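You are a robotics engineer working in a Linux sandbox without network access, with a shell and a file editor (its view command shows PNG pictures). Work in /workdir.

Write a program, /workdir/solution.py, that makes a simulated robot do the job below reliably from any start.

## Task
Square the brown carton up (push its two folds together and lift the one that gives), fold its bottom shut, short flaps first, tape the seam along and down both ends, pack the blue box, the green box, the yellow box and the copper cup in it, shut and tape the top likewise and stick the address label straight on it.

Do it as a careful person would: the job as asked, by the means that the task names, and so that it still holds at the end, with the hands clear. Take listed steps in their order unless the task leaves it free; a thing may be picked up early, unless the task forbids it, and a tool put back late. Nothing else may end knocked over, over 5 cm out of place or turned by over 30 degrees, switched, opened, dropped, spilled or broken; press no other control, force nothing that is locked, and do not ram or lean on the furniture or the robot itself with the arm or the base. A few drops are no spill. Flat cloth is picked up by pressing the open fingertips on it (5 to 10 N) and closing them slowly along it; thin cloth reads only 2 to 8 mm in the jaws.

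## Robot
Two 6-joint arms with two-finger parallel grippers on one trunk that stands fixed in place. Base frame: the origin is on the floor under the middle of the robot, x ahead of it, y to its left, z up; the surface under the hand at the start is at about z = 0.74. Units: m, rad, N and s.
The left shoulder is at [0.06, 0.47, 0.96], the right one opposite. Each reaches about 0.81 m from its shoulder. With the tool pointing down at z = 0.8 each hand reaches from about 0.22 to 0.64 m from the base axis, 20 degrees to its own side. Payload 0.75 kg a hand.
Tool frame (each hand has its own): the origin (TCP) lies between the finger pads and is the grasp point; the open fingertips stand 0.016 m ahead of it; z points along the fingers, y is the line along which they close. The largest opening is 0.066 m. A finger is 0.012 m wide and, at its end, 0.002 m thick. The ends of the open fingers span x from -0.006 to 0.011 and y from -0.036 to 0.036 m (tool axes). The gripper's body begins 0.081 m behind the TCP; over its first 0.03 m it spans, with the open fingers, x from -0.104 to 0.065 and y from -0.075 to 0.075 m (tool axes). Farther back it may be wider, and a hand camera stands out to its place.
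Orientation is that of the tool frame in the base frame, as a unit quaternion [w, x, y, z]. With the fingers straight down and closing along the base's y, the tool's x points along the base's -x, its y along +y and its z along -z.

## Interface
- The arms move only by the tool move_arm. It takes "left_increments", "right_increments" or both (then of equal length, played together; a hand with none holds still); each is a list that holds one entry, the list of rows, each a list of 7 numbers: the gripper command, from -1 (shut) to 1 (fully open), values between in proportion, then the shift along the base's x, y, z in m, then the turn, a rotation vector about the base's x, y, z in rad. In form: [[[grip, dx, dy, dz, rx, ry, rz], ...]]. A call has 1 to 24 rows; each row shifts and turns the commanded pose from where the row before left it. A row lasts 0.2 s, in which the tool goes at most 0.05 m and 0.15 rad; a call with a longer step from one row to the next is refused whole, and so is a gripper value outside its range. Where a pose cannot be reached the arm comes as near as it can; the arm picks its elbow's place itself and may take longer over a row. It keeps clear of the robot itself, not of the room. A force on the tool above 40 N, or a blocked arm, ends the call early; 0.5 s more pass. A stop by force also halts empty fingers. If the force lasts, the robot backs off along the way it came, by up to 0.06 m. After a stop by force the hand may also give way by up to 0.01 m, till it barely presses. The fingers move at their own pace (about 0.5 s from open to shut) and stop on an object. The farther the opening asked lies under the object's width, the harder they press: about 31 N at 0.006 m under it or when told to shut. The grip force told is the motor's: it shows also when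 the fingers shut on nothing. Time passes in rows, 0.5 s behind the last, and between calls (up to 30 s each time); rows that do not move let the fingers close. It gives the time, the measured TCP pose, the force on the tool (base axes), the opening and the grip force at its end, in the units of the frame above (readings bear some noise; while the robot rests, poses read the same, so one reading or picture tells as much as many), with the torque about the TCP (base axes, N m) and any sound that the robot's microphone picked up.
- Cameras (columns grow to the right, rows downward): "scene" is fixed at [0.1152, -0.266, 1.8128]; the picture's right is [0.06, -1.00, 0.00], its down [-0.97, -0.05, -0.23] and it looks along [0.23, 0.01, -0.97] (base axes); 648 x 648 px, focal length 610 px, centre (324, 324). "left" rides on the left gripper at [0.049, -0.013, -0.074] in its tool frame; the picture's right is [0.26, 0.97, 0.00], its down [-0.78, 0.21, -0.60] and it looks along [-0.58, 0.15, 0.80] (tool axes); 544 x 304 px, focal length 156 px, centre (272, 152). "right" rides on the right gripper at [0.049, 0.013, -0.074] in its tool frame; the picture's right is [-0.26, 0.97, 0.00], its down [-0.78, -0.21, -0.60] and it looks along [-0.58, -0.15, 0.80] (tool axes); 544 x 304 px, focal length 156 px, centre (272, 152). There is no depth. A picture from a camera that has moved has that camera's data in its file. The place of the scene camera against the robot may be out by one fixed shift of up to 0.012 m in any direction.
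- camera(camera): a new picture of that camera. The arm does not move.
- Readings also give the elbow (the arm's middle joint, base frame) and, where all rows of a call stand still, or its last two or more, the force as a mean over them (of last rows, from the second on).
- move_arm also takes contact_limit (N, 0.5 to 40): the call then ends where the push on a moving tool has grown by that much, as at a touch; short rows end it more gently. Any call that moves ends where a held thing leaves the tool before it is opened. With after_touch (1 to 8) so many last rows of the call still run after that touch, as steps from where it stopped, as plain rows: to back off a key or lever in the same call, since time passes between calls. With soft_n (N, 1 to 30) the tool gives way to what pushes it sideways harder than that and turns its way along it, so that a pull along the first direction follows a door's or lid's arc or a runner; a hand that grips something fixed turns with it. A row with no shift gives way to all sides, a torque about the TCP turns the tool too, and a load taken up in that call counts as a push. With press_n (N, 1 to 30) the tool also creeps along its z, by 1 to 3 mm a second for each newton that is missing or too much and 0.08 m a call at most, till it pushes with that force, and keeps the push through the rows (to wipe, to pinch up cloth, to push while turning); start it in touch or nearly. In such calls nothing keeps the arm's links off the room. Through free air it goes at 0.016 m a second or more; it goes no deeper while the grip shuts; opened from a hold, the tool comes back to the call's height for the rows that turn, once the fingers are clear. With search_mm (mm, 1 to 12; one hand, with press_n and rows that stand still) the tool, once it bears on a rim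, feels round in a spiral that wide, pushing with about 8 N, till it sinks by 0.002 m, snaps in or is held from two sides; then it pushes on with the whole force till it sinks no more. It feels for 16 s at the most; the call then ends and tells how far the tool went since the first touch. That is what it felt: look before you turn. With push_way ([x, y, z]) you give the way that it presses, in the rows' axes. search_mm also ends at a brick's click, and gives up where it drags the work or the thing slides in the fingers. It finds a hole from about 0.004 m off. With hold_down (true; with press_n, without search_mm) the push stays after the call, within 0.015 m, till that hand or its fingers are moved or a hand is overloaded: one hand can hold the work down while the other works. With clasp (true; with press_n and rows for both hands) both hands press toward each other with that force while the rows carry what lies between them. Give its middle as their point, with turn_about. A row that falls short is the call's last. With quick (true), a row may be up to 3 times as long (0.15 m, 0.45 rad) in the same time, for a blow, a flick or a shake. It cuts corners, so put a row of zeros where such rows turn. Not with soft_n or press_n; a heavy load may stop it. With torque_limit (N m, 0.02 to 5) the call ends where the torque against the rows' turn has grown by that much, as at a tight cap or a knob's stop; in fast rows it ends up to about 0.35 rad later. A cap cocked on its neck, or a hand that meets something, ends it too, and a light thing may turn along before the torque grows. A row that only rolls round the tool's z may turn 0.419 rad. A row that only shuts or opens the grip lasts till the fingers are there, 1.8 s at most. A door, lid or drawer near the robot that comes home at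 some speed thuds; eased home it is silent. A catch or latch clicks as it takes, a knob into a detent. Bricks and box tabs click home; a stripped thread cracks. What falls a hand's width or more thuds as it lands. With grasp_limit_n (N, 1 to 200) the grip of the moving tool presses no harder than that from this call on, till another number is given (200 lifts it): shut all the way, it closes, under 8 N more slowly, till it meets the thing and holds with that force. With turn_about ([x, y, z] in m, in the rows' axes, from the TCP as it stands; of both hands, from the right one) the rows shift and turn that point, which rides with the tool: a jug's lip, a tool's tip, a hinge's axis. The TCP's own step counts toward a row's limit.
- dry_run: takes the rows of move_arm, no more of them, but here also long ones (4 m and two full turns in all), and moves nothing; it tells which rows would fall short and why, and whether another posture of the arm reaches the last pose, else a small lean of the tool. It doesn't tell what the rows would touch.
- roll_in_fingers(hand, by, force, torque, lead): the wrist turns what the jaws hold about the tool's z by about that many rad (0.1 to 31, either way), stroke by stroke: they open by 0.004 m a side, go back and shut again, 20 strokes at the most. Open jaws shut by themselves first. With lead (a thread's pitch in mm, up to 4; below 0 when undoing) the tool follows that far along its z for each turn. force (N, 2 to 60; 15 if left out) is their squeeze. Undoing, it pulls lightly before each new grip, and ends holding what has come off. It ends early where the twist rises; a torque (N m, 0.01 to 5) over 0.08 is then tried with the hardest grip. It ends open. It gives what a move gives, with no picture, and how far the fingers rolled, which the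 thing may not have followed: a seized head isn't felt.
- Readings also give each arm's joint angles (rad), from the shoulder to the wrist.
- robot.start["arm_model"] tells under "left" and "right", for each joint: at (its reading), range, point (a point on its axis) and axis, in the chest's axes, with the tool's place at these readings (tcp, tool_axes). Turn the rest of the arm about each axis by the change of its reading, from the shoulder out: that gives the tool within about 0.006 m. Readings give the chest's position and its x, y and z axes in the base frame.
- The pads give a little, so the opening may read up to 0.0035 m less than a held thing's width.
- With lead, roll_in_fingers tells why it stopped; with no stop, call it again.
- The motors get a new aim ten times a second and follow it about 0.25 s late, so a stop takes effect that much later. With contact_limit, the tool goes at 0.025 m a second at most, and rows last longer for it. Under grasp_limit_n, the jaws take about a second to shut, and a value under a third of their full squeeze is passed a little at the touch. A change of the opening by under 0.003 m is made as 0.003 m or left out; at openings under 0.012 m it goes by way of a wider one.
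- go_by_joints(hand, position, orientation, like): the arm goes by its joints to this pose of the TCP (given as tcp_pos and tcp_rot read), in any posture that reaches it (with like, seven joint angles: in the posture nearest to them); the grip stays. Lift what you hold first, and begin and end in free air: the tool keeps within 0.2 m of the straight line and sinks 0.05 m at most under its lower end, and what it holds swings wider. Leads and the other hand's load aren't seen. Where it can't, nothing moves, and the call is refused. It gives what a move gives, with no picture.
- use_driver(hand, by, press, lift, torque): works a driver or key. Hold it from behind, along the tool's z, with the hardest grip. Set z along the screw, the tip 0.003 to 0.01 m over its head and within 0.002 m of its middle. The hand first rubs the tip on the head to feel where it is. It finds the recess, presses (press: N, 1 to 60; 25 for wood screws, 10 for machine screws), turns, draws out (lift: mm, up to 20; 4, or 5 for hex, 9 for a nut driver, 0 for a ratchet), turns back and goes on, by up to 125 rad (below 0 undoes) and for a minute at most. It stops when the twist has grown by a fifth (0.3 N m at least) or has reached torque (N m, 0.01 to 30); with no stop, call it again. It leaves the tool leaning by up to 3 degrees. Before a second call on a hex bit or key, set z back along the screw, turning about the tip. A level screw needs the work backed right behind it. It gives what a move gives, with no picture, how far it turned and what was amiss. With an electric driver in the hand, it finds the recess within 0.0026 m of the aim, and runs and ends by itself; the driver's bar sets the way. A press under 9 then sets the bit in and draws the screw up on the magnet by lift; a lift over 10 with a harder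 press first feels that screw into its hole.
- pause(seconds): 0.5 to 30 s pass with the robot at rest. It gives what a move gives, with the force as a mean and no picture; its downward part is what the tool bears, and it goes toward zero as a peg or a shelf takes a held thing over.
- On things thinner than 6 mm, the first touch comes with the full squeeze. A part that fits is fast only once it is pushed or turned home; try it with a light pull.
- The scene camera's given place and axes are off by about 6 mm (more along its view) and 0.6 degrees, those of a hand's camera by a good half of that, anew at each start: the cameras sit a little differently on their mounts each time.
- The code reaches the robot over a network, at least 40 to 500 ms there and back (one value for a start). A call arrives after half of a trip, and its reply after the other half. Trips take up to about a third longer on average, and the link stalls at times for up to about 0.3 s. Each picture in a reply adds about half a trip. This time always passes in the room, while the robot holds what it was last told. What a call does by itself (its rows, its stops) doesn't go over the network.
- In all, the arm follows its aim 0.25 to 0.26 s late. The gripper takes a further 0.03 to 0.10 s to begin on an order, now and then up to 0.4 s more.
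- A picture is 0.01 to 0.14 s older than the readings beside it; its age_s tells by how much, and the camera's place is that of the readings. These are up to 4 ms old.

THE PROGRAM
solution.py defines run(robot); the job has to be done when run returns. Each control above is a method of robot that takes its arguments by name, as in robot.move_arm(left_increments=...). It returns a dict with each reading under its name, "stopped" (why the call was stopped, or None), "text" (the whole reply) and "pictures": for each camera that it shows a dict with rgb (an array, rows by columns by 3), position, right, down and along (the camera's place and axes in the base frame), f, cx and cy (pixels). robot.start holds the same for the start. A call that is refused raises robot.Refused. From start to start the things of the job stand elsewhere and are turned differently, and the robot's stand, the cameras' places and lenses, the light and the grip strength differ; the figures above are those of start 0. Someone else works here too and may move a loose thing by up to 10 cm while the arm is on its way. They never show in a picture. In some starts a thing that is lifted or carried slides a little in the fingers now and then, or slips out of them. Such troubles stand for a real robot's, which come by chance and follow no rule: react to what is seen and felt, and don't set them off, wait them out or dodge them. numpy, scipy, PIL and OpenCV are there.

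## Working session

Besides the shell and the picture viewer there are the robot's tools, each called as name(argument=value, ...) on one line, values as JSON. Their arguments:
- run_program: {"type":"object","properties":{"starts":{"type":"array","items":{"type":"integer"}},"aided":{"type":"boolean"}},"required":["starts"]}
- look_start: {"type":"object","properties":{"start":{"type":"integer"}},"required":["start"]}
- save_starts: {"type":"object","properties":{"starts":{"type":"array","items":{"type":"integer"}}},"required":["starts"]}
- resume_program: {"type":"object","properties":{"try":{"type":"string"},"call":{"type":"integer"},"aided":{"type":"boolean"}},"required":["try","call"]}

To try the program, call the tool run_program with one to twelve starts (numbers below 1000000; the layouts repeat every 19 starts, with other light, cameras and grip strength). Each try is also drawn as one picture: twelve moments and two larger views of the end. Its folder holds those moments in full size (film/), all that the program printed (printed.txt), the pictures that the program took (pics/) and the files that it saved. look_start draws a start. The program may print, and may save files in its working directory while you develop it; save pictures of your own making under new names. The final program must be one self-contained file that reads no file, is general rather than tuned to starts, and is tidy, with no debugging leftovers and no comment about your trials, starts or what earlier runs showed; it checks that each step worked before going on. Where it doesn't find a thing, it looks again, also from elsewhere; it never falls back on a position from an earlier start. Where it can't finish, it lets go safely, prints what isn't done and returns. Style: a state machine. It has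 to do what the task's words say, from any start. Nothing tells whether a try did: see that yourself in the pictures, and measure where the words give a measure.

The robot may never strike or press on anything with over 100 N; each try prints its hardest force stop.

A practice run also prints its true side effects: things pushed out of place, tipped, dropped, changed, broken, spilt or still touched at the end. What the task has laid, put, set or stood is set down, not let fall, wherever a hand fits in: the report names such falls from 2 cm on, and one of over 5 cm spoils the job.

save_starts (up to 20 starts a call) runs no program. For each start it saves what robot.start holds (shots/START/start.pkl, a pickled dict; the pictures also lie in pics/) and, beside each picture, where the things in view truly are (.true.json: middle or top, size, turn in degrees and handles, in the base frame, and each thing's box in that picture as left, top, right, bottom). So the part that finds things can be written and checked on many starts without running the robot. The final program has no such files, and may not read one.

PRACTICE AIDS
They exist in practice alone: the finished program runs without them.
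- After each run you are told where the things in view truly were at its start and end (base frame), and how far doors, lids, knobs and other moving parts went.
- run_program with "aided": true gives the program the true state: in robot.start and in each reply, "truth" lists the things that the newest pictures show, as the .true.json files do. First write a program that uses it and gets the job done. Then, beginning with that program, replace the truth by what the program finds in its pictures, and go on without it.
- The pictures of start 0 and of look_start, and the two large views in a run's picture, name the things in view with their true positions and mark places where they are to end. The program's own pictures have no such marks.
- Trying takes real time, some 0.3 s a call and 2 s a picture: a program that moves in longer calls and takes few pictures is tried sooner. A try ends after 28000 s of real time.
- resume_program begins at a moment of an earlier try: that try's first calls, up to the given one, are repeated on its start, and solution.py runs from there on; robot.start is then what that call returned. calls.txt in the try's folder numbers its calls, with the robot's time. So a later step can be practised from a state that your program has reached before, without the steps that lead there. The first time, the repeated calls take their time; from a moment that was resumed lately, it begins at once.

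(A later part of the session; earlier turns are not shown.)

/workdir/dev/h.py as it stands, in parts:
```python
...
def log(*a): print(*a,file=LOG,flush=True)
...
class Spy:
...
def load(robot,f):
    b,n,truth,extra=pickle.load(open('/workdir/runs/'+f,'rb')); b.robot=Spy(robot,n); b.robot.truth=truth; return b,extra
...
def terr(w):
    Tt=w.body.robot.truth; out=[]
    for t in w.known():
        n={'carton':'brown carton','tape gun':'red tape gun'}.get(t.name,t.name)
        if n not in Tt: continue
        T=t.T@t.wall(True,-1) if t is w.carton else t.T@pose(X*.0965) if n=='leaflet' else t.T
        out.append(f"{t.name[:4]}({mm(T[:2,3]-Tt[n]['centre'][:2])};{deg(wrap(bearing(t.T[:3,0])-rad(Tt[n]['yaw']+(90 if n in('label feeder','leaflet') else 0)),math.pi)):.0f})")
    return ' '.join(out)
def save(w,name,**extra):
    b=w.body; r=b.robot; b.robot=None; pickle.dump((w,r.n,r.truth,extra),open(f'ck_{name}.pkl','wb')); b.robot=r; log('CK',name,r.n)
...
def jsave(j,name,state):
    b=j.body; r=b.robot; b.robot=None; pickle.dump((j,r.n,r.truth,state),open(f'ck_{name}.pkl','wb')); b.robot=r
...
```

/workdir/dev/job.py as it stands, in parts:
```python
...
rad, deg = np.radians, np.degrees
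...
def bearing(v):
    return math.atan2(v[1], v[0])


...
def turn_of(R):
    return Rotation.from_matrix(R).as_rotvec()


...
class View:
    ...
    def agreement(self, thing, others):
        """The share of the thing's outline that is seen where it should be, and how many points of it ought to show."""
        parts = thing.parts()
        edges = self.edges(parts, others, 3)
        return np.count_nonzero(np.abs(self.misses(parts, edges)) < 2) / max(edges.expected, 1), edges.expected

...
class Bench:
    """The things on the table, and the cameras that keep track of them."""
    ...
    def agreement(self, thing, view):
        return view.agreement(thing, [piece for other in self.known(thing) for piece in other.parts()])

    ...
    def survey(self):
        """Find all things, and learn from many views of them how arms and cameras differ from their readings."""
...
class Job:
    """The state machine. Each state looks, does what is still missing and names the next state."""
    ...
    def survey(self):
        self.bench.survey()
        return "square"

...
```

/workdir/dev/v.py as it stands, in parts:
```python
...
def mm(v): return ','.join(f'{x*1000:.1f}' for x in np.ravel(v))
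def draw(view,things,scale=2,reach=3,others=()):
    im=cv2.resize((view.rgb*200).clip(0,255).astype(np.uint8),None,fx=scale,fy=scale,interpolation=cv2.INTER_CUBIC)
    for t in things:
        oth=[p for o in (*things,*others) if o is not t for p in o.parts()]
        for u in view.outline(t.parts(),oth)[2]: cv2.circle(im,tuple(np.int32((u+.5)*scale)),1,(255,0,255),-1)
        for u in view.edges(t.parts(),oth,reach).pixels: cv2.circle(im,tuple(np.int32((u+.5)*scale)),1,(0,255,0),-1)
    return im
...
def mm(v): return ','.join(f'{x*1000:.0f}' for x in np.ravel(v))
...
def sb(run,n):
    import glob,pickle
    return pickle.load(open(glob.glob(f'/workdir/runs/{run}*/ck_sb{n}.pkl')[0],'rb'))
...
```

View /tmp/m.png

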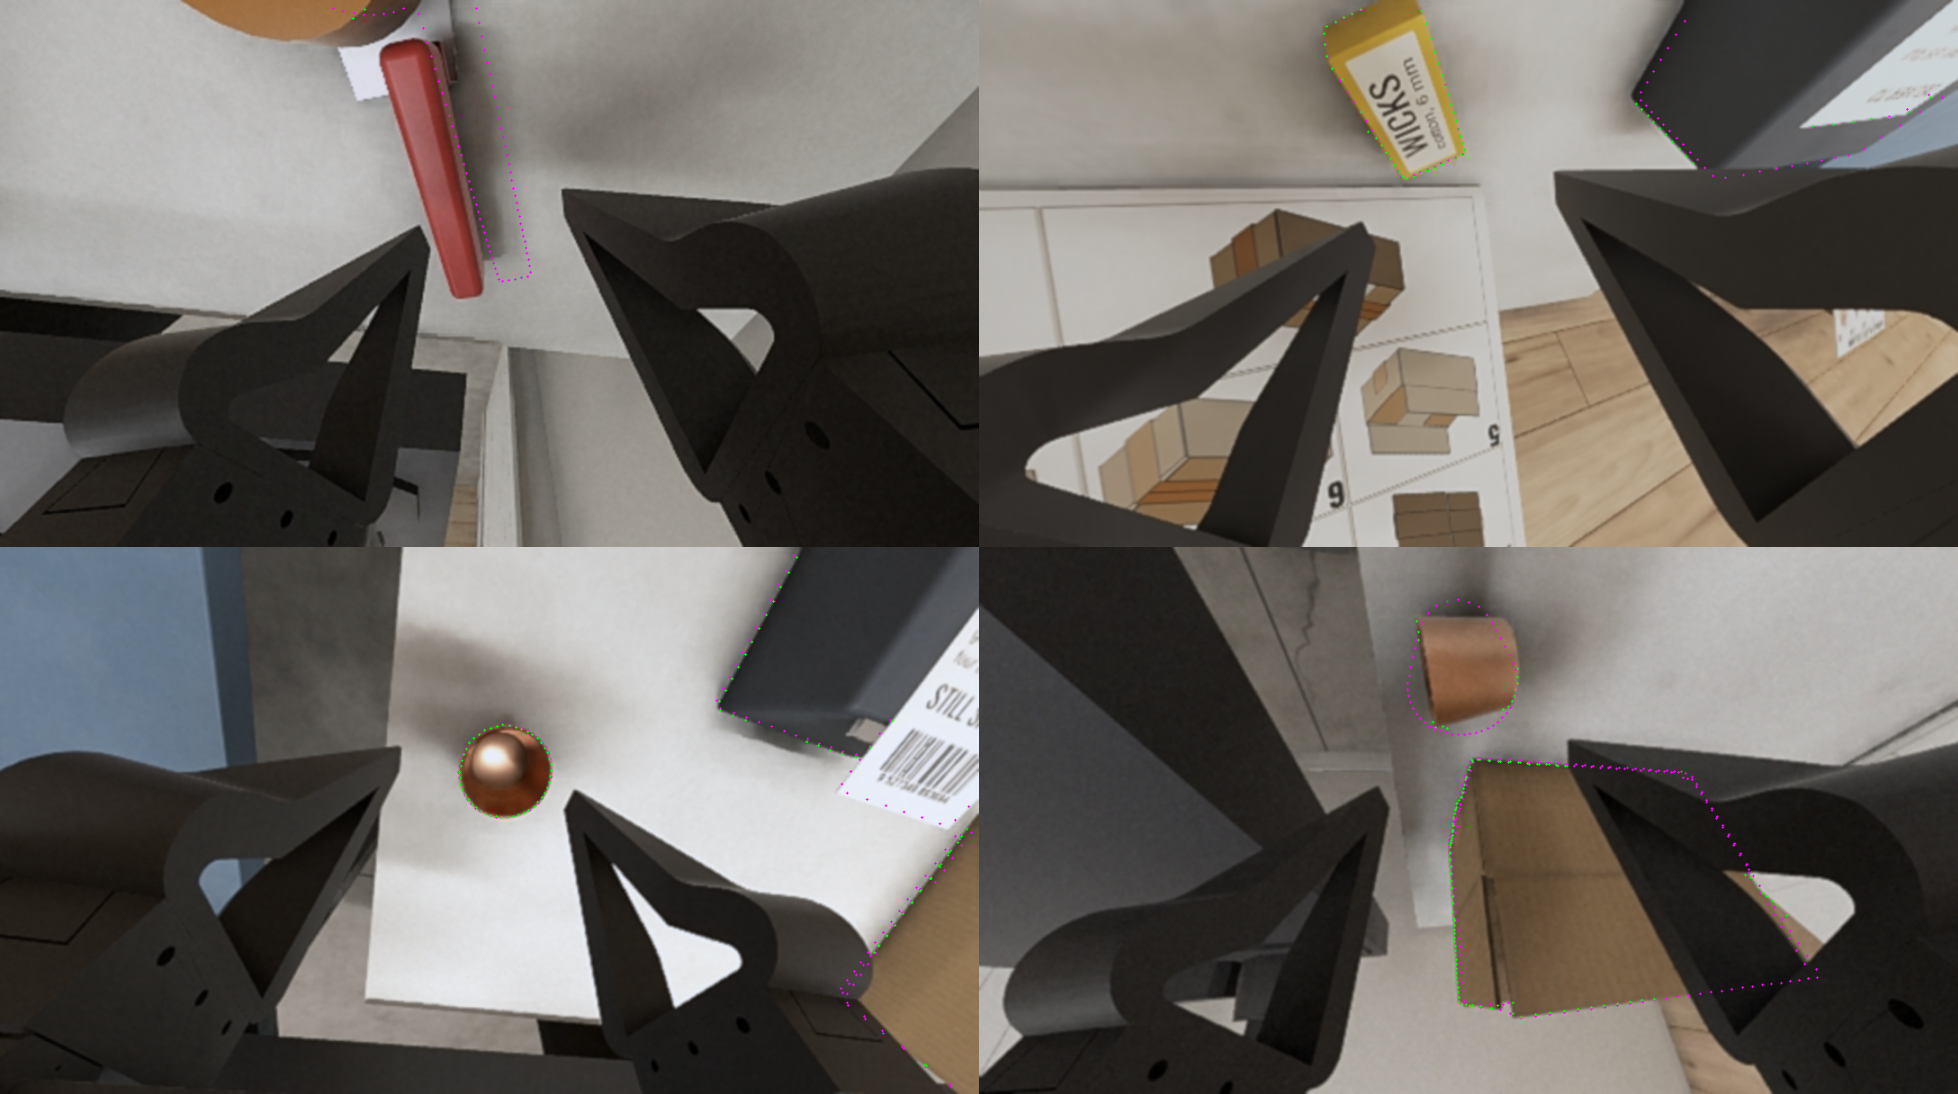

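```bash
cd /workdir && sed -n 20,50p runs/178_start200/log.txt | cut -c1-150; sed -n 1,100p src/65_taping.py; sed -n 1,168p src/40_things.py; cat runs/178_start200/pics/008_scene.json
```

```text
    321 seen C(370,-108) y-72 r0 a90 s0,0,0,0 l-1,1,0,1
357 fold_long
    363 seen C(367,-104) y-72 r0 a87 s90,90,0,0 l-2,-0,0,1
  > 363 pinch_and_lead right
386 fold_long
    389 seen C(360,-203) y-42 r0 a89 s90,90,0,0 l-2,-1,0,1
444 fetch_gun
  ! 456 move_arm stopped in row 12 (right hand): the held thing left the tool; the commanded pose is now th []
  SETBACK 456 a move was stopped ['take_gun', 'go']
464 check_tape
    477 seen C(351,-190) y-41 r0 a90 s90,90,0,0 l90,90,-3,2
   tape 0 scene ...........................
477 fold_long
    478 seen C(351,-190) y-41 r0 a90 s90,90,0,0 l90,90,-5,2
492 fetch_gun
  ! 502 move_arm stopped in row 3 (right hand): the force on the tool passed its limit at 40 N (the reading []
  SETBACK 502 a move was stopped ['take_gun', 'go']
510 check_flaps
517 fold_long
    518 seen C(352,-189) y-41 r0 a90 s90,90,0,0 l90,90,-5,1
534 fetch_gun
  SETBACK 539 the tape gun is not where it was ['take_gun', 'look_closely']
547 check_flaps
554 fold_long
    555 seen C(348,-172) y-40 r0 a89 s90,90,0,0 l90,90,-7,-0
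569 fetch_gun
  ! 581 move_arm stopped in row 3 (right hand): the force on the tool passed its limit at 46 N (the reading []
  SETBACK 581 a move was stopped ['take_gun', 'go']
589 check_flaps
596 fold_long
    597 seen C(350,-170) y-40 r0 a89 s90,90,0,0 l90,90,-7,-0
# ---------------------------------------------------------------- taping

GUN_GRIP = pose((-0.092, HANDLE[1], 0.006), axes(-Z, x=X))
GUN_PIVOT = vec(0.003, 0, 0.013)
GUN_NOSE = vec(0.1535, 0, -0.029)
GUN_OPENING, BRACE_OPENING = 0.05, 0.03
# The gun swings nose down between the fingers, by this much when it is right for taping.
GUN_SWING = rad(46)
GUN_BALLS = np.array([(x, HANDLE[1], 0, 0.016) for x in (-0.14, -0.11, -0.08, -0.05)]
                     + [(*ROLL + heading(angle) * 0.026, 0.034) for angle in rad(range(0, 360, 45))]
                     + [(0.11, -0.03, 0, 0.03)] + [(*ROLLER + Z * z, 0.015) for z in (-0.015, 0.015)])
# Places of the roller: along the seam, over it, and how far the gun leans the way it goes.
WALL_LEAN, END_LEAN, TAB = -25, 72, 0.04
ON_WALL, ON_TOP = HALF_LENGTH + 0.012, CARD / 2 + 0.012
BEFORE_THE_WALL = (ON_WALL + 0.015, 0.05, -10)
UP_THE_WALL = [(ON_WALL, height, WALL_LEAN) for height in (-TAB - 0.008, -0.018, -0.004)]
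ONTO_THE_TOP = (ON_WALL + 0.006, 0.035, -22)
ALONG_THE_TOP = [(along, ON_TOP, -5) for along in np.linspace(0.106, -0.094, 8)]
OVER_THE_END = [(-0.11, 0.035, 20), (-ON_WALL - 0.01, 0.028, END_LEAN), (-ON_WALL - 0.01, 0.012, END_LEAN)]
DOWN_THE_WALL = (-ON_WALL, -TAB - 0.015, END_LEAN - 7)
CUT_OFF = [(-ON_WALL - 0.025, -0.035, 45), (-ON_WALL - 0.045, 0.055, 20), (-0.1, 0.08, 0)]
# The roller's push; how far it may stray from its aim; its aims beside the seam, should the tape not take.
ROLLING, OFF_SEAM, ASIDES = 8, 0.008, (0.009, -0.009, 0)


def gun_in_hand(swing):
    return swung(np.linalg.inv(GUN_GRIP), GUN_PIVOT, -Y * swing)


ANY_HOLD = [gun_in_hand(swing) for swing in rad(range(30, 111, 10))]


def gun_balls(hold):
    return np.column_stack([apply(hold, GUN_BALLS[:, :3]), GUN_BALLS[:, 3]])


def roller_pose(frame, hold, along, height, lean):
    """The tool pose that has the roller at a place in the seam's frame."""
    R = turn(-Y * rad(lean)) @ axes(-Y, x=-Z)
    return frame @ pose(vec(along, 0, height) - R @ ROLLER, R) @ np.linalg.inv(hold)


def plan_gun(arm, gun, solids):
    """How the hand takes the gun by its handle and raises it, its nose on the table till it hangs.
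    An overturned gun is taken with the hand the other way round, and raised till it is in line with the fingers."""
    lying, grip = (gun.T @ OVER, GUN_GRIP @ pose(-Z * 0.004, turn(Z * math.pi))) if gun.overturned else (gun.T, GUN_GRIP)
    paths, costs = [], []
    for skew, share, lean in itertools.product(rad([0, 5, -5, 10, -10, 15, -15]), (0, 0.2, 0.4, 0.7), rad([0, 8, 16])):
        T, path = swung(lying, apply(lying, GUN_GRIP[:3, 3]), Z * skew), []
        for rise in rad([0, 5, 15, 30, 45, 60, 75, 90]) / (1 + share) if gun.overturned else rad([0, 5, 15, 30, 44]):
            tool = swung(T @ grip, apply(T, GUN_NOSE), T[:3, 1] * rise)
            path.append(swung(tool, tool[:3, 3], T[:3, 1] * (max(lean - rise / 2, 0) - rise * (1 + share))))
        paths.append([moved(path[0], Z * 0.07), *path, moved(path[-1], Z * (TABLE + 0.323 - path[-1][2, 3]) - T[:3, 0] * 0.02)])
        costs.append(2 * abs(skew) + 0.3 * share + 0.5 * lean)
    return arm.choose(paths, np.array(costs), solids, GUN_OPENING, ways=(False,))


def plan_taping(body, carton, solids, lenient=False):
    """The way of the gun, and how the left hand braces the carton from the side while the gun passes."""
    frame, hold, paths, costs = carton.seam_frame, gun_in_hand(GUN_SWING), [], []
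    path = [roller_pose(frame, hold, *place) for place in (
        BEFORE_THE_WALL, *UP_THE_WALL[::2], ONTO_THE_TOP, *ALONG_THE_TOP, *OVER_THE_END, (-ON_WALL, 0, END_LEAN), (-ON_WALL, -TAB, END_LEAN), *CUT_OFF)]
    taping = body.right.choose([path], 0, solids, 2 * HANDLE_HALF[1], ways=(False,), load=gun_balls(hold))
    if taping is None and not lenient:
        return {body.right: None}
    passing = Solids(box for q in body.right.inverse(np.array(path[8:]), False)[0] for box in body.right.boxes(q, gun_balls(hold)))
    for along, skew, tilt in itertools.product((-0.06, -0.035, -0.01), rad([-45, -55, -65]), rad([55, 68])):
        down = frame @ tips_at(vec(along, 0.06, 0.006), leaning(heading(skew), tilt))
        paths.append([moved(down, Z * 0.04), down])
        costs.append(0.2 * (tilt - rad(55)) + 2 * abs(along + 0.035))
    return {body.right: taping, body.left: body.left.choose(paths, np.array(costs), solids + passing.boxes, BRACE_OPENING)}


def swing_of(hold):
    return math.atan2(hold[2, 0], hold[0, 0])


def holds_gun(arm):
    return -0.005 < arm.width - 2 * HANDLE_HALF[1] < 0.01


def gun_knob(gun, arm):
    return pose_knob(gun, "T", arm.pose, (0.008, 0.002, 0.008, 0.05, 0.15, 0.05))


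def watch_gun(bench, guesses=(), view=None, least=0.25):
    """How the gun sits in the right hand, as its camera shows."""
    arm, gun, fits = bench.body.right, Gun(), []
    if not holds_gun(arm):
        raise Setback("the tape gun is not between the fingers")
    view = view or bench.look(arm)
    for guess in list(guesses) or [bench.gun.hold]:
        gun.T = arm.pose @ guess
        adjust([view], [gun], [gun_knob(gun, arm)], reaches=(16, 8, 4, 3))
        fits.append((view.agreement(gun, [])[0], np.linalg.inv(arm.pose) @ gun.T))
    share, hold = max(fits, key=lambda fit: fit[0])
    if share < least:
        raise Setback("the tape gun is not seen in the hand")
    bench.gun.hold, arm.load = hold, gun_balls(hold)
    return hold
# ---------------------------------------------------------------- things

# A colour: its bounds in hue, saturation and brightness (the table has 1), and the mix of red, green and blue
# that drops at the edge of something that has it.
Tint = namedtuple("Tint", "low high mix")
BROWN = Tint((18, 0.22, 0.12), (42, 1, 2), (1, 0, -1))
ORANGE = Tint((20, 0.55, 0.15), (42, 1, 2), (1, 0, -1))
COPPER = Tint((2, 0.2, 0.2), (27, 1, 2), (1.5, -1, -0.5))
RED = Tint((-20, 0.45, 0.2), (12, 1, 2), (1, -1, 0))
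YELLOW = Tint((41, 0.35, 0.25), (62, 1, 2), (0.5, 0.5, -1))
SHADED_YELLOW = YELLOW._replace(low=(34, 0.38, 0.25))
GREEN = Tint((85, 0.18, 0.15), (165, 1, 2), (-1, 2, -1))
BLUE = Tint((190, 0.3, 0.15), (235, 1, 2), (-1, 0, 1))
WHITE = Tint((-60, 0, 0.68), (300, 0.16, 2), (0.3, 0.3, 0.3))
DARK = Tint((-60, 0, 0), (300, 0.33, 0.5), (-0.3, -0.3, -0.3))

# What a thing looks like is given in parts: a unit shape, the matrix that sizes and places it, and a colour.
# A part without a colour only hides others.
Part = namedtuple("Part", "hull M tint")
CUBE = ConvexHull(list(itertools.product((1, -1), repeat=3)))
DRUM, BOWL = (ConvexHull([heading(angle) * (1 if z > 0 else foot) + Z * z for angle in rad(np.arange(0, 360, 15)) for z in (1, -1)])
              for foot in (1, 0.82))


def part(T, half, tint=None, hull=CUBE):
    return Part(hull, T * np.append(half, 1), tint)


def corners(boxes):
    return np.concatenate([apply(T, CUBE.points * half) for T, half in boxes])


ROBOT_PLATE = (pose((-0.12, 0, 0.797)), (0.297, 0.6, 0.036))
ROBOT_POST = (pose((-0.29, 0, 1.2)), (0.09, 0.08, 0.5))
ARM_FEET = [(pose((0.06, y, 0.85)), (0.103, 0.08, 0.05)) for y in (0.47, -0.47)]


class Thing:
    """Something that stands on the table, as a box with x along its length. T is None till it has been seen.
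    It is missed if a hand did not find it at its place, and stuck if no hand could get at it."""

    yaws, least_match = range(0, 180, 10), 0.12
    missed = stuck = False

    def __init__(self, name, size, tint=None, round_=False):
        self.name, self.half, self.tint, self.round = name, np.array(size) / 2, tint, round_
        self.T = None

    def at(self, x, y, yaw, floor=TABLE):
        return planar(x, y, yaw, floor + self.half[2])

    def guesses(self, x, y):
        """The poses that a search for it tries at a place."""
        return [self.at(x, y, yaw) for yaw in rad(self.yaws)]

    def boxes(self):
        return [(self.T, self.half)]

    def parts(self):
        return [part(self.T, self.half, self.tint, BOWL if self.round else CUBE)]

    @property
    def top(self):
        """The middle of its upper side, in its own frame."""
        return Z * self.half[2]


def make_items():
    return [Thing("blue box", (0.105, 0.042, 0.032), BLUE), Thing("green box", (0.07, 0.052, 0.028), GREEN),
            Thing("yellow box", (0.06, 0.036, 0.024), YELLOW), Thing("copper cup", (0.052, 0.052, 0.042), COPPER, round_=True)]


LABEL_HALF = vec(0.057, 0.038, 0.0002)


class Feeder(Thing):
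    """The label feeder; the label lies on top and stands out over its edge along x."""

    yaws, least_match = range(100, 260, 8), 0.5

    def __init__(self):
        super().__init__("label feeder", (0.118, 0.12, 0.075), DARK)

    @property
    def label(self):
        return self.T @ pose((0.026, 0, self.half[2]))

    def boxes(self):
        return [(self.T, self.half), (self.label, LABEL_HALF)]

    def parts(self):
        return [part(self.T @ pose((-0.004, 0, 0)), (0.054, 0.0595, self.half[2]), DARK), part(self.label, LABEL_HALF, WHITE)]


HANDLE, ROLL, ROLLER = vec(-0.0885, -0.0163, 0), vec(0.037, 0.0085, 0), vec(0.1415, -0.0505, 0)
HANDLE_HALF, ROLL_HALF = vec(0.0645, 0.01, 0.0145), vec(0.054, 0.054, 0.024)
GUN_PLATE = ConvexHull([(x, y, z) for x, y in ((-.038, -.032), (-.038, .024), (.069, .024), (.149, -.046), (.141, -.056))
                        for z in (-.029, -.027)])
OVER = pose(Y * 2 * HANDLE[1], turn(X * math.pi))


class Gun(Thing):
    """The tape gun; x points from its handle to its nose and z along the roll's axis."""

    yaws, least_match = range(-90, 90, 5), 0.6

    def __init__(self):
        super().__init__("tape gun", (0.307, 0.125, 0.058))
        self.home = self.hold = None

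    @property
    def overturned(self):
        return self.T[2, 2] < -0.9

    @property
    def astray(self):
        return self.overturned or np.linalg.norm((self.T - self.home)[:3, 3]) > 0.035 or abs(turn_between(self.T, self.home)) > rad(22)

    def guesses(self, x, y):
        """Once it has been lifted, it may have fallen any way round."""
        if self.home is None:
            return super().guesses(x, y)
        return [self.at(x, y, yaw) @ side for yaw in rad(range(0, 360, 5)) for side in (pose(), OVER)]

    def boxes(self):
        return placed(self.T, [(pose(HANDLE), HANDLE_HALF), (pose(ROLL), ROLL_HALF + Z * 0.005),
                               (pose((0.12, -0.035, 0)), vec(0.034, 0.028, 0.029))])

    def parts(self):
        return ([part(self.T @ pose(HANDLE), HANDLE_HALF, RED), part(self.T @ pose(ROLL), ROLL_HALF, ORANGE, DRUM)]
                + [part(self.T, np.ones(3), None, GUN_PLATE)] * bool(self.overturned))


class Leaflet(Thing):
    """The leaning leaflet, known by its two lowest pictures; its frame is in the middle of its foot."""

    yaws, least_match = range(-12, 13, 3), 0.25
    SHEET = pose(R=turn(Y * rad(24)))

    def __init__(self):
        super().__init__("leaflet", (0, 0.42, 0))

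    def boxes(self):
        return [(self.T @ self.SHEET @ pose((0.05, 0, 0.15)), vec(0.055, 0.215, 0.155))]

    def parts(self):
        return [part(self.T @ self.SHEET @ pose((0, y, 0.051)), (0.001, 0.047, 0.035), BROWN) for y in (0.102, -0.1)]


FINGER_END = ConvexHull([(x, y, z) for z, xs, ys in ((0.016, (-0.0026, 0.0075), (0.0006, 0.0024)),
                                                     (-0.012, (-0.0078, 0.0135), (0.0006, 0.0135))) for x in xs for y in ys])


class Fingers:
    """The ends of a hand's fingers as they stand now."""

    def __init__(self, arm):
        self.ends = [part(arm.pose @ pose(Y * side * arm.width / 2), (1, side, 1), DARK, FINGER_END) for side in (1, -1)]

    def parts(self):
        return self.ends


CARD, FLAP = 0.0034, 0.075
INNER_LENGTH, INNER_WIDTH = 0.22, 0.15
HALF_LENGTH, HALF_WIDTH, HALF_HEIGHT = INNER_LENGTH / 2 + CARD, INNER_WIDTH / 2 + CARD, 0.05
SHORT_HINGE, LONG_HINGE = vec(0.112, 0, 0.0475), vec(0, 0.0765, 0.0515)
BOTTOM, TOP = 1, -1
{"position": [0.0866, -0.1548, 1.7463], "right": [0.2026, -0.9793, 0.0], "down": [-0.9384, -0.1941, -0.2858], "along": [0.2799, 0.0579, -0.9583], "f": 751.2, "cx": 324.0, "cy": 324.0, "age_s": 0.047}
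```

```bash
cd /workdir && sed -n 100,186p src/65_taping.py; ls runs/178_start200/pics/*.png | awk -F/ '{print $NF}' | awk -F_ '$1>440 && $1<600' | tr '\n' ' '; cat > /tmp/d3.py <<'EOF'
from v import *
import glob
ims=[]
for n in(456,502,539,581):
    j,_,_,last=sb('178_start200',n); w=j.bench
    for k,(v,Ts,c) in enumerate(last):
        w.gun.T=Ts['tape gun']
        T=w.gun.T
        print(n,v.camera.name,None if T is None else (mm(T[:3,3]),'%.0f'%deg(bearing(T[:3,0])),w.gun.overturned, w.agreement(w.gun,v)))
        if T is not None:
            im=draw(v,[w.gun],2)
            if v.camera.arm is None: im=im[300:1000,700:1296]
            Image.fromarray(im).save(f'/tmp/g_{n}_{k}.png')
EOF
rm -f /tmp/g_*; tools/py /tmp/d3.py; tools/py tools/mont.py /tmp/m.png 4 0.5 /tmp/g_*.png
```

```text
    return hold


def take_gun(bench):
    body, arm, gun = bench.body, bench.body.right, bench.gun
    for looked in (False, True):
        choice = plan_gun(arm, gun, bench.solids(gun))
        if choice is None:
            raise Setback("the tape gun is out of reach")
        body.reach(arm, choice, GUN_OPENING, bench.solids())
        if not looked:
            bench.look_closely(arm, gun, 0.03)
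    body.go({arm: moved(choice.poses[1], Z * 0.035)}, fix=2, within=0.002)
    body.go({arm: choice.poses[1]}, pace=0.012, fix=2, within=0.002)
    body.grip(arm, 0)
    if not holds_gun(arm):
        raise Setback("the tape gun is not between the fingers")
    gun.home, gun.T, arm.load = gun.T if gun.home is None else gun.home, None, gun_balls(gun_in_hand(rad(75)))
    body.go({arm: list(choice.poses[2:])}, pace=0.015)
    watch_gun(bench, ANY_HOLD)


def set_swing(bench):
    """Turn the gun between the fingers to the angle for taping: the hand tilts while the carton's near wall holds the nose back."""
    body, arm = bench.body, bench.body.right

    def beside_wall(swing, gap, height):
        hold = swung(bench.gun.hold, GUN_PIVOT, Y * (swing_of(bench.gun.hold) - swing))
        return roller_pose(bench.carton.seam_frame @ pose(Y * (GUN_NOSE[2] - HALF_WIDTH - gap)), hold, 0.06, height, 0)

    body.travel(arm, arm.inverse(beside_wall(rad(70), 0.04, 0.04), False)[0], bench.solids(), gently=True)
    swing = swing_of(watch_gun(bench, ANY_HOLD))
    bench.glance()
    body.go({arm: [beside_wall(swing, 0.03, 0.03), beside_wall(swing, 0.015, -0.025)]}, pace=0.01, spin=0.05, fix=1, within=0.003)
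    wanted = GUN_SWING
    for _ in range(3):
        body.go({arm: beside_wall(wanted, 0, -0.025)}, pace=0.006, spin=0.04, fix=1, within=0.003)
        swing = swing_of(watch_gun(bench, ANY_HOLD))
        if swing < GUN_SWING + rad(3):
            break
        wanted -= min(swing - GUN_SWING, rad(6))
    body.go({arm: [beside_wall(swing, 0.02, -0.02), beside_wall(swing, 0.025, 0.05)]}, pace=0.01, spin=0.05)


def lay_gun(bench):
    """Lay the gun back where it was."""
    body, arm, gun = bench.body, bench.body.right, Gun()
    gun.T = bench.gun.home
    choice = plan_gun(arm, gun, bench.solids())
    if choice is None:
        raise Setback("the tape gun's place is out of reach")
    body.travel(arm, choice.joints[-1], bench.solids(), gently=True)
    for _ in range(4):
        nose = (arm.pose @ watch_gun(bench, ANY_HOLD, least=0))[:3, 0]
        steep = math.atan2(-nose[2], nose @ gun.T[:3, 0])
        if steep < rad(78):
            break
        body.go({arm: swung(arm.aim, arm.tip, gun.T[:3, 1] * (rad(72) - steep))}, spin=0.04)
    for T in choice.poses[-2:0:-1]:
        body.move({arm: T}, pace=0.012, fix=1, within=0.004)
    bench.gun.T, arm.load = gun.T, NO_LOAD
    body.grip(arm, GUN_OPENING)
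    body.go({arm: choice.poses[0]}, fix=1, within=0.005)


def tape_shows(view, carton, line):
    """For the points of a line in the seam's frame, whether the stronger colour of the tape is seen there."""
    points = line + np.array([-0.055, -0.008, 0.008, 0.055])[:, None, None] * Y
    colour = sample(view.hsv[..., 1], view.project(apply(carton.seam_frame, points)))
    return colour[1:3].mean(0) > np.median(colour[[0, 3]]) + 0.06


def seam_is_taped(view, carton):
    return carton.shut and tape_shows(view, carton, np.linspace((-0.104, 0, 0), (0.104, 0, 0), 27)).mean() > 0.9


def tab_length(bench, arm):
    """How far the tape reaches down the end wall that is on the side of this arm."""
    frame, end = bench.carton.seam_frame, X * arm.sign
    view = bench.peek(arm, apply(frame, end * HALF_LENGTH - Z * 0.03), frame[:3, :3] @ end)
    bench.park(arm)
    depths = np.arange(0.008, 0.06, 0.002)
    shows = tape_shows(view, bench.carton, end * HALF_LENGTH - depths[:, None] * Z)
    return depths[0] + 0.002 * np.count_nonzero(np.cumsum(~shows) < 3)


class Strip:
481_scene.png 486_right.png 508_scene.png 509_scene.png 513_right.png 516_scene.png 525_scene.png 530_scene.png 535_right.png 555_scene.png 556_scene.png 567_scene.png 572_scene.png 577_right.png 592_scene.png 593_scene.png 456 scene ('392,-513,769', '2', np.False_, (np.float64(0.49295774647887325), np.int64(71)))
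456 right ('392,-513,769', '2', np.False_, (np.float64(0.9833333333333333), np.int64(60)))
502 scene ('426,-553,769', '21', np.False_, (np.float64(0.896551724137931), np.int64(29)))
502 right ('426,-553,769', '21', np.False_, (np.float64(0.015151515151515152), np.int64(66)))
539 scene ('426,-553,769', '21', np.False_, (np.float64(0.5517241379310345), np.int64(29)))
539 right ('426,-553,769', '21', np.False_, (np.float64(0.0), np.int64(66)))
581 scene ('429,-555,769', '22', np.False_, (np.float64(0.896551724137931), np.int64(29)))
581 right ('429,-555,769', '22', np.False_, (np.float64(0.017543859649122806), np.int64(57)))
```

View /tmp/m.png

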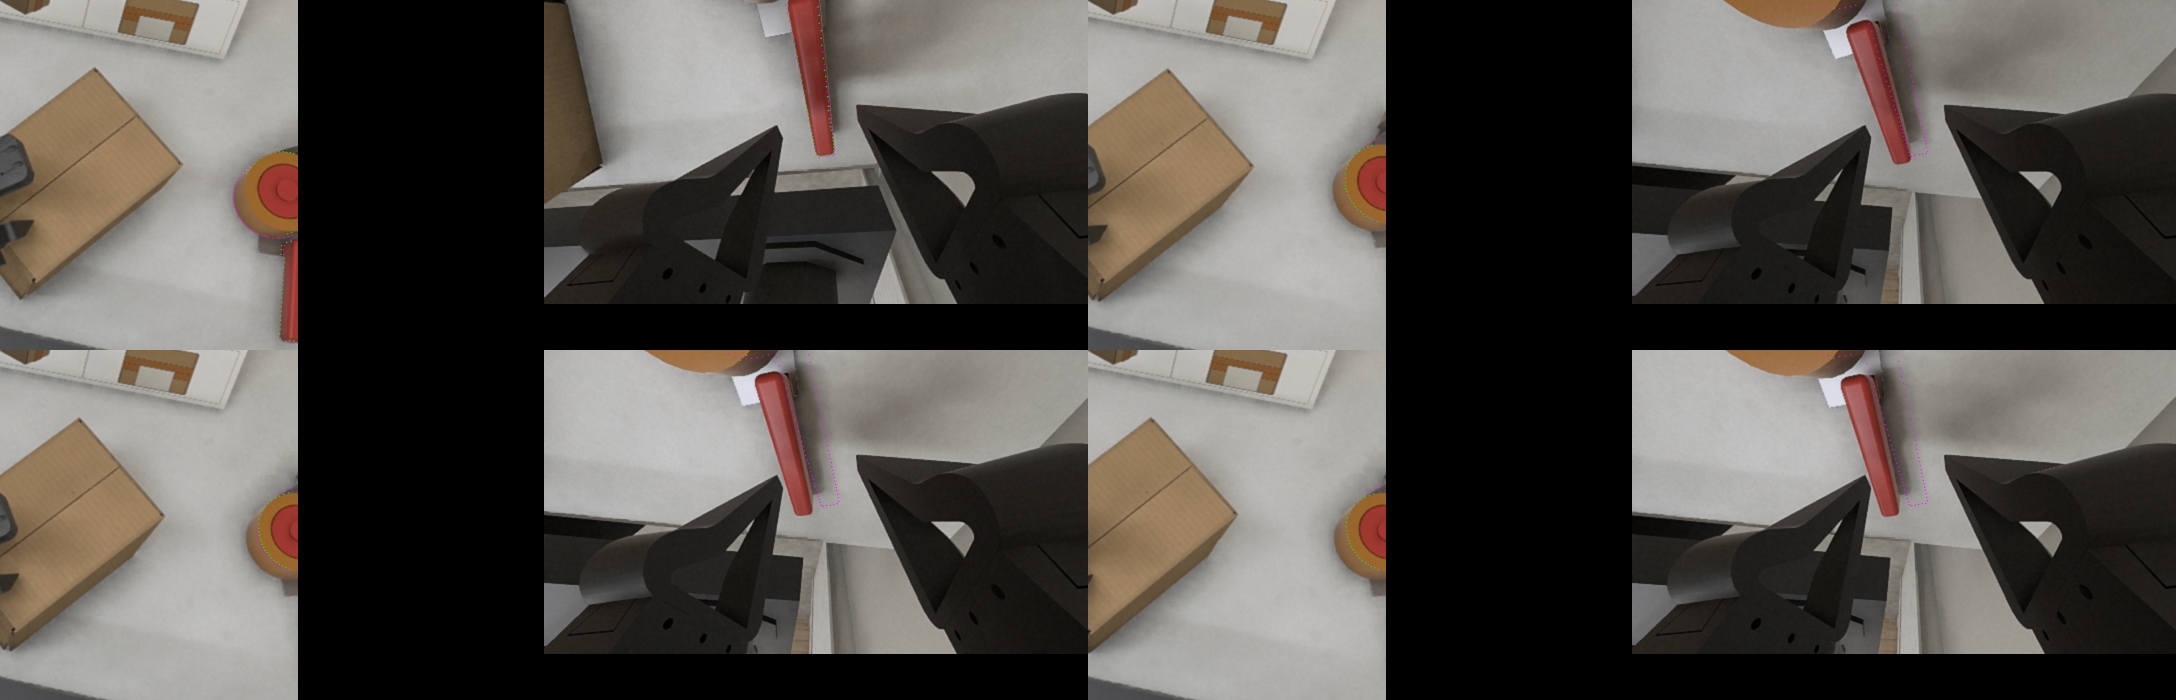

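```bash
cd /workdir && cat > solution.py <<'EOF'
import sys; sys.path.insert(0,'/workdir/dev')
from h import *
def run(robot):
    j=Job(Spy(robot)); lk=Bench.look; V=[]; cal=Bench.calibrate; k=[0]
    def look(s,*a,**kw):
        v=lk(s,*a,**kw); V.append(v); return v
    def calibrate(s,views,reaches):
        jsave(j,f'cal{k[0]}',views); k[0]+=1; cal(s,views,reaches)
    Bench.look=look; Bench.calibrate=calibrate
    try: j.survey()
    except Setback as e: log('SETBACK',e)
    jsave(j,'views',V); log(terr(j.bench))
    for a in j.body.arms: log(a.side,np.round(deg(a.offsets),1),mm((a.base-a.read_base)[:3,3]))
EOF
sed -n 34,125p src/20_arm.py
```

```text
    R = np.zeros(np.shape(angles) + (3, 3))
    i, j = (axis + 1) % 3, (axis + 2) % 3
    R[..., axis, axis] = 1
    R[..., i, i] = R[..., j, j] = np.cos(angles)
    R[..., j, i] = np.sin(angles)
    R[..., i, j] = -np.sin(angles)
    return R


class Arm:
    """Kinematics, shape and command state of one arm. Poses are true ones, unless they are called read or told."""

    def __init__(self, side):
        self.side = side
        self.sign = 1 if side == "right" else -1
        self.base = self.read_base = pose((0.06, -0.47 * self.sign, 0.96))
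        self.offsets = np.zeros(6)
        self.home = None
        self.opening = FULL_OPENING
        self.load, self.held = NO_LOAD, None
        self.read_joints = self.read_pose = self.told = self.aim = None
        self.lead = np.zeros(6)
        self.width = self.force = None
        self.route_failed = False

    @property
    def shoulder(self):
        return self.base[:3, 3]

    def chain(self, q):
        """Tool pose and elbow for joint angles (..., 6)."""
        q = np.asarray(q)
        upper = self.base[:3, :3] @ about(2, self.sign * q[..., 0]) @ about(1, q[..., 1])
        fore = upper @ about(1, q[..., 2])
        elbow = self.shoulder + upper @ ELBOW
        T = np.zeros(q.shape[:-1] + (4, 4))
        T[..., :3, :3] = fore @ about(2, self.sign * q[..., 3]) @ about(1, q[..., 4]) @ about(2, self.sign * q[..., 5])
        T[..., :3, 3] = elbow + FOREARM * fore[..., 2] + HAND_LENGTH * T[..., :3, 2]
        T[..., 3, 3] = 1
        return T, elbow

    def forward(self, q):
        return self.chain(q)[0]

    def reading(self, read_joints):
        """The tool pose as the robot reckons it."""
        return self.read_base @ np.linalg.inv(self.base) @ self.forward(read_joints)

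    def inverse(self, T, flipped):
        """Joint angles for poses (..., 4, 4) with the wrist bent one way or the other, and the reach to spare."""
        T = np.linalg.inv(self.base) @ T
        wrist = T[..., :3, 3] - HAND_LENGTH * T[..., :3, 2]
        reach = np.linalg.norm(wrist, axis=-1)
        bend = np.arccos(np.clip((reach ** 2 - UPPER_ARM ** 2 - FOREARM ** 2) / (2 * UPPER_ARM * FOREARM), -1, 1))
        swing = np.arctan2(wrist[..., 1], wrist[..., 0])
        pitch = (np.arctan2(np.hypot(wrist[..., 0], wrist[..., 1]), wrist[..., 2]) - ELBOW_SET
                 - np.arctan2(FOREARM * np.sin(bend), UPPER_ARM + FOREARM * np.cos(bend)))
        M = np.swapaxes(about(2, swing) @ about(1, pitch + bend + ELBOW_SET), -1, -2) @ T[..., :3, :3]
        s = -1 if flipped else 1
        q = np.stack([self.sign * swing, pitch, bend + ELBOW_SET,
                      self.sign * np.arctan2(s * M[..., 1, 2], s * M[..., 0, 2]),
                      s * np.arccos(np.clip(M[..., 2, 2], -1, 1)),
                      self.sign * np.arctan2(s * M[..., 2, 1], -s * M[..., 2, 0])], -1)
        return q, UPPER_ARM + FOREARM - reach

    def follow(self, poses, flipped):
        """Joint paths for pose paths (..., n, 4, 4), and how much room (rad) each keeps to the arm's limits."""
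        q, spare = self.inverse(poses, flipped)
        q = np.unwrap(q, axis=-2)
        read = q - self.offsets
        room = np.minimum(np.minimum(read - JOINT_LOW, JOINT_HIGH - read).min(-1), np.abs(read[..., 4]) - 0.15)
        return q, np.minimum(room, np.minimum(spare - 0.012, 0.45 - spare) * 10).min(-1)

    @property
    def joints(self):
        return self.read_joints + self.offsets

    @property
    def parked(self):
        return np.abs(self.read_joints - self.home).max() < 0.2

    @property
    def flipped(self):
        return self.read_joints[4] < 0

    def true_pose(self, read_joints, read_pose):
        return self.forward(read_joints + self.offsets) @ np.linalg.inv(self.reading(read_joints)) @ read_pose

    @property
    def pose(self):
        return self.true_pose(self.read_joints, self.read_pose)
```

run_program(starts=[202,209,201], aided=true)

```text
start 202: the program ran to its end; ended at 150 s after 104 calls; force stops 0; side effects: none; picture: runs/179_start202/film.png
truly, at the start (base frame, m): brown carton middle [0.324, -0.21, 0.742], turned -83.0 degrees; blue box middle [0.406, -0.032, 0.756], turned -15.0 degrees; brown carton inside top [0.28, -0.216, 0.818], turned -83.0 degrees; green box middle [0.276, -0.026, 0.754], turned 15.0 degrees; yellow box middle [0.541, -0.006, 0.752], turned -147.0 degrees; copper cup middle [0.266, 0.07, 0.761], turned -95.0 degrees; address label middle [0.438, 0.145, 0.815], turned -76.0 degrees; label feeder middle [0.464, 0.152, 0.777], turned -76.0 degrees; brown carton back wall middle [0.344, -0.359, 0.751], turned to 178.0 degrees (shut 90.0, open 0.0); brown carton back top flap middle [0.432, -0.347, 0.751], turned to 0.0 degrees (shut 90.0, open 0.0); brown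 carton back bottom flap middle [0.256, -0.37, 0.751], turned to 0.0 degrees (shut 90.0, open 0.0); red tape gun middle [0.401, -0.55, 0.769], turned 24.0 degrees; brown carton front top flap middle [0.412, -0.198, 0.742], turned to 0.0 degrees (shut 90.0, open 0.0); brown carton left top flap middle [0.404, -0.164, 0.748], turned to 0.0 degrees (shut 90.0, open 0.0); brown carton left wall middle [0.319, -0.175, 0.748], turned to 2.0 degrees (shut 90.0, open 0.0); brown carton front bottom flap middle [0.236, -0.222, 0.742], turned to 0.0 degrees (shut 90.0, open 0.0)
truly, at the end (base frame, m): brown carton middle [0.324, -0.21, 0.742], turned -83.0 degrees; blue box middle [0.406, -0.032, 0.756], turned -15.0 degrees; brown carton inside top [0.28, -0.216, 0.818], turned -83.0 degrees; green box middle [0.276, -0.026, 0.754], turned 15.0 degrees; yellow box middle [0.541, -0.006, 0.752], turned -147.0 degrees; copper cup middle [0.266, 0.07, 0.761], turned -95.0 degrees; address label middle [0.438, 0.145, 0.815], turned -76.0 degrees; red tape gun middle [0.401, -0.55, 0.769], turned 24.0 degrees; brown carton back bottom flap middle [0.256, -0.37, 0.751], turned to 0.0 degrees (shut 90.0, open 0.0); brown carton back wall middle [0.344, -0.359, 0.751], turned to 178.0 degrees (shut 90.0, open 0.0)
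truly, parts that move: brown carton back wall turns from 90 (shut) to 0 (open) degrees: 178 at the start, 178 to 178 on the way, 178 at the end; brown carton back top flap turns from 90 (shut) to 0 (open) degrees: 0 at the start, 0 to 0 on the way, 0 at the end; brown carton back bottom flap turns from 90 (shut) to 0 (open) degrees: 0 at the start, 0 to 0 on the way, 0 at the end; brown carton front top flap turns from 90 (shut) to 0 (open) degrees: 0 at the start, 0 to 0 on the way, 0 at the end; brown carton left top flap turns from 90 (shut) to 0 (open) degrees: 0 at the start, 0 to 0 on the way, 0 at the end; brown carton left wall turns from 90 (shut) to 0 (open) degrees: 2 at the start, 2 to 2 on the way, 2 at the end; brown carton front bottom flap turns from 90 (shut) to 0 (open) degrees: 0 at the start, 0 to 0 on the way, 0 at the end; brown carton left bottom flap turns from 90 (shut) to 0 (open) degrees: 0 at the start, 0 to 0 on the way, 0 at the end

start 209: the program ran to its end; ended at 162 s after 106 calls; force stops 0; side effects: none; picture: runs/179_start209/film.png
truly, at the start (base frame, m): brown carton middle [0.371, -0.263, 0.742], turned -81.0 degrees; blue box middle [0.393, 0.156, 0.756], turned 113.0 degrees; brown carton inside top [0.327, -0.271, 0.818], turned -81.0 degrees; green box middle [0.287, -0.033, 0.754], turned 15.0 degrees; yellow box middle [0.393, -0.022, 0.752], turned 109.0 degrees; copper cup middle [0.239, 0.062, 0.761], turned 165.0 degrees; address label middle [0.525, 0.078, 0.815], turned -94.0 degrees; brown carton left wall middle [0.365, -0.229, 0.748], turned to 2.0 degrees (shut 90.0, open 0.0); brown carton left bottom flap middle [0.281, -0.243, 0.748], turned to 0.0 degrees (shut 90.0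, open 0.0); brown carton front bottom flap middle [0.283, -0.278, 0.742], turned to 0.0 degrees (shut 90.0, open 0.0); brown carton left top flap middle [0.449, -0.215, 0.748], turned to 0.0 degrees (shut 90.0, open 0.0); brown carton front top flap middle [0.458, -0.249, 0.742], turned to 0.0 degrees (shut 90.0, open 0.0); label feeder middle [0.551, 0.076, 0.777], turned -94.0 degrees; brown carton back wall middle [0.395, -0.411, 0.751], turned to 178.0 degrees (shut 90.0, open 0.0); brown carton back bottom flap middle [0.308, -0.426, 0.751], turned to 0.0 degrees (shut 90.0, open 0.0); brown carton back top flap middle [0.483, -0.396, 0.751], turned to 0.0 degrees (shut 90.0, open 0.0)
truly, at the end (base frame, m): blue box middle [0.393, 0.156, 0.756], turned 113.0 degrees; brown carton inside top [0.327, -0.271, 0.818], turned -81.0 degrees; green box middle [0.287, -0.033, 0.754], turned 15.0 degrees; yellow box middle [0.393, -0.022, 0.752], turned 109.0 degrees; copper cup middle [0.239, 0.062, 0.761], turned 165.0 degrees; address label middle [0.525, 0.078, 0.815], turned -94.0 degrees; brown carton back bottom flap middle [0.308, -0.426, 0.751], turned to 0.0 degrees (shut 90.0, open 0.0); red tape gun middle [0.397, -0.602, 0.769], turned 5.0 degrees; brown carton back wall middle [0.395, -0.411, 0.751], turned to 178.0 degrees (shut 90.0, open 0.0)
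truly, parts that move: brown carton left wall turns from 90 (shut) to 0 (open) degrees: 2 at the start, 2 to 2 on the way, 2 at the end; brown carton left bottom flap turns from 90 (shut) to 0 (open) degrees: 0 at the start, 0 to 0 on the way, 0 at the end; brown carton front bottom flap turns from 90 (shut) to 0 (open) degrees: 0 at the start, 0 to 0 on the way, 0 at the end; brown carton left top flap turns from 90 (shut) to 0 (open) degrees: 0 at the start, 0 to 0 on the way, 0 at the end; brown carton front top flap turns from 90 (shut) to 0 (open) degrees: 0 at the start, 0 to 0 on the way, 0 at the end; brown carton back wall turns from 90 (shut) to 0 (open) degrees: 178 at the start, 178 to 178 on the way, 178 at the end; brown carton back bottom flap turns from 90 (shut) to 0 (open) degrees: 0 at the start, 0 to 0 on the way, 0 at the end; brown carton back top flap turns from 90 (shut) to 0 (open) degrees: 0 at the start, 0 to 0 on the way, 0 at the end

start 201: the program ran to its end; ended at 123 s after 89 calls; force stops 0; side effects: none; picture: runs/179_start201/film.png
truly, at the start (base frame, m): brown carton middle [0.329, -0.091, 0.742], turned -60.0 degrees; blue box middle [0.467, 0.103, 0.756], turned 11.0 degrees; brown carton inside top [0.291, -0.113, 0.818], turned -60.0 degrees; green box middle [0.312, 0.284, 0.754], turned 156.0 degrees; yellow box middle [0.325, 0.145, 0.752], turned 127.0 degrees; copper cup middle [0.24, 0.16, 0.761], turned -77.0 degrees; address label middle [0.443, 0.242, 0.815], turned -108.0 degrees; brown carton left wall middle [0.312, -0.061, 0.748], turned to 2.0 degrees (shut 90.0, open 0.0); brown carton left bottom flap middle [0.238, -0.103, 0.748], turned to 0.0 degrees (shut 90.0, open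 0.0); brown carton front bottom flap middle [0.252, -0.136, 0.742], turned to 0.0 degrees (shut 90.0, open 0.0); label feeder middle [0.468, 0.234, 0.777], turned -108.0 degrees; brown carton left top flap middle [0.385, -0.018, 0.748], turned to 0.0 degrees (shut 90.0, open 0.0); brown carton back wall middle [0.404, -0.221, 0.751], turned to 178.0 degrees (shut 90.0, open 0.0); brown carton front top flap middle [0.406, -0.047, 0.742], turned to 0.0 degrees (shut 90.0, open 0.0); brown carton back bottom flap middle [0.327, -0.265, 0.751], turned to 0.0 degrees (shut 90.0, open 0.0); brown carton back top flap middle [0.481, -0.177, 0.751], turned to 0.0 degrees (shut 90.0, open 0.0)
truly, at the end (base frame, m): brown carton middle [0.329, -0.091, 0.742], turned -60.0 degrees; blue box middle [0.467, 0.103, 0.756], turned 11.0 degrees; brown carton inside top [0.291, -0.113, 0.818], turned -60.0 degrees; green box middle [0.312, 0.284, 0.754], turned 156.0 degrees; yellow box middle [0.325, 0.145, 0.752], turned 127.0 degrees; copper cup middle [0.24, 0.16, 0.761], turned -77.0 degrees; address label middle [0.443, 0.242, 0.815], turned -108.0 degrees
truly, parts that move: brown carton left wall turns from 90 (shut) to 0 (open) degrees: 2 at the start, 2 to 2 on the way, 2 at the end; brown carton left bottom flap turns from 90 (shut) to 0 (open) degrees: 0 at the start, 0 to 0 on the way, 0 at the end; brown carton front bottom flap turns from 90 (shut) to 0 (open) degrees: 0 at the start, 0 to 0 on the way, 0 at the end; brown carton left top flap turns from 90 (shut) to 0 (open) degrees: 0 at the start, 0 to 0 on the way, 0 at the end; brown carton back wall turns from 90 (shut) to 0 (open) degrees: 178 at the start, 178 to 178 on the way, 178 at the end; brown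 carton front top flap turns from 90 (shut) to 0 (open) degrees: 0 at the start, 0 to 0 on the way, 0 at the end; brown carton back bottom flap turns from 90 (shut) to 0 (open) degrees: 0 at the start, 0 to 0 on the way, 0 at the end; brown carton back top flap turns from 90 (shut) to 0 (open) degrees: 0 at the start, 0 to 0 on the way, 0 at the end
```

```bash
cd /workdir && cat > /tmp/d4.py <<'EOF'
from v import *
import glob
def L(run,name): return pickle.load(open(glob.glob(f'/workdir/runs/{run}*/ck_{name}.pkl')[0],'rb'))
for s in(202,209,201):
    run=f'179_start{s}'; print(open(f'/workdir/runs/{run}/log.txt').read())
    j,_,truth,views=L(run,'cal0'); w=j.bench
    print(' before cal0',*[f"{a.side[0]} {np.round(deg(a.offsets),1)} {mm((a.base-a.read_base)[:3,3])}" for a in j.body.arms])
    j,_,truth,views=L(run,'views'); w=j.bench
    for a in j.body.arms:
        print(' mount',a.side,mm((w.cameras[a].mount-w.cameras[a].given)[:3,3]),np.round(deg(turn_of(w.cameras[a].mount[:3,:3]@w.cameras[a].given[:3,:3].T)),2))
        print('  ',*['%s%.2f'%('f' if v.readings[0][4]<0 else '',w.agreement(w.carton,v)[0]) for v in views if v.camera.arm is a])
j,_,_,last=sb('178_start209',1034); v=last[-1][0]; print(np.round(deg(v.readings[0])), mm(v.readings[1][:3,3]))
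EOF
tools/py /tmp/d4.py
```

```text
  refused 31 go_by_joints it found no way there; nothing moved
cart(2,0;1) labe(1,2;1) tape(2,1;1) blue(2,2;-0) gree(1,2;1) yell(2,3;0) copp(-0,3;-78) leaf(6,0;-2)
left [-0.8  0.2  0.9  1.5 -0.7  0. ] 1,1,3
right [-0.  -0.4  0.   0.4 -1.2 -1.4] -2,-0,-6

 before cal0 l [-0.3 -0.1  1.1  1.5 -0.7 -0.1] 1,-5,2 r [-0.5 -0.6  0.4  0.5 -1.3 -1.5] -12,-6,-6
 mount left -2,0,-0 [-0.19 -0.52  0.02]
   0.91 0.89 0.84 0.93 0.89 0.89 0.91 0.74 0.97 1.00
 mount right -11,-0,4 [ 0.09 -0.05 -0.04]
   0.91 0.91 0.74 f0.75 0.89 0.96 0.77 f0.77 0.92 f0.88
  refused 34 go_by_joints it found no way there; nothing moved
cart(-3,2;0) labe(-1,3;0) tape(-3,2;1) blue(-2,4;0) gree(-2,4;0) yell(-2,4;0) copp(-3,4;31) leaf(-0,1;0)
left [ 1.7  0.1  0.4 -5.9 -0.1 -0.1] -1,-3,0
right [ 0.4  0.1 -0.9 -1.5  2.2  4.3] -0,3,-4

 before cal0 l [ 2.2  0.3  0.6 -6.1 -0.2  0. ] -3,-9,-1 r [ 0.3  0.2 -0.9 -1.4  2.2  4.3] -8,-3,-4
 mount left 5,-0,-6 [ 0.29 -0.02  0.02]
   0.90 0.96 0.82 0.95 0.90 0.85 0.87 0.71 0.93 0.90
 mount right -4,1,-3 [ 0.06 -0.18  0.09]
   0.90 0.88 0.81 f0.76 0.85 0.92 0.75 f0.95 0.88 f0.88
cart(6,4;0) labe(4,7;1) tape(9,6;1) blue(6,7;0) gree(4,8;1) yell(5,6;0) copp(3,6;-82) leaf(8,10;1)
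left [-1.1  0.1 -0.4  1.5  0.4 -2.8] 1,6,-0
right [-2.8  0.1 -0.3 10.1 -2.2 -1.7] -1,-6,1

 before cal0 l [-1.1  0.2 -0.2  1.4  0.3 -3.1] 2,4,0 r [-3.3  0.3 -0.5 10.  -2.2 -1.7] -4,-3,3
 mount left 0,5,-3 [0.09 0.32 0.05]
   0.86 0.94 0.95 0.95 0.96 0.96 0.93 0.70 0.86 1.00
 mount right -3,-6,-2 [-0.28  0.07 -0.02]
   0.90 0.83 0.98 0.93 0.89 0.92 f0.97 0.79 0.85 0.85
[  26.   16.  114.   -4.   37. -146.] 438,293,846
```

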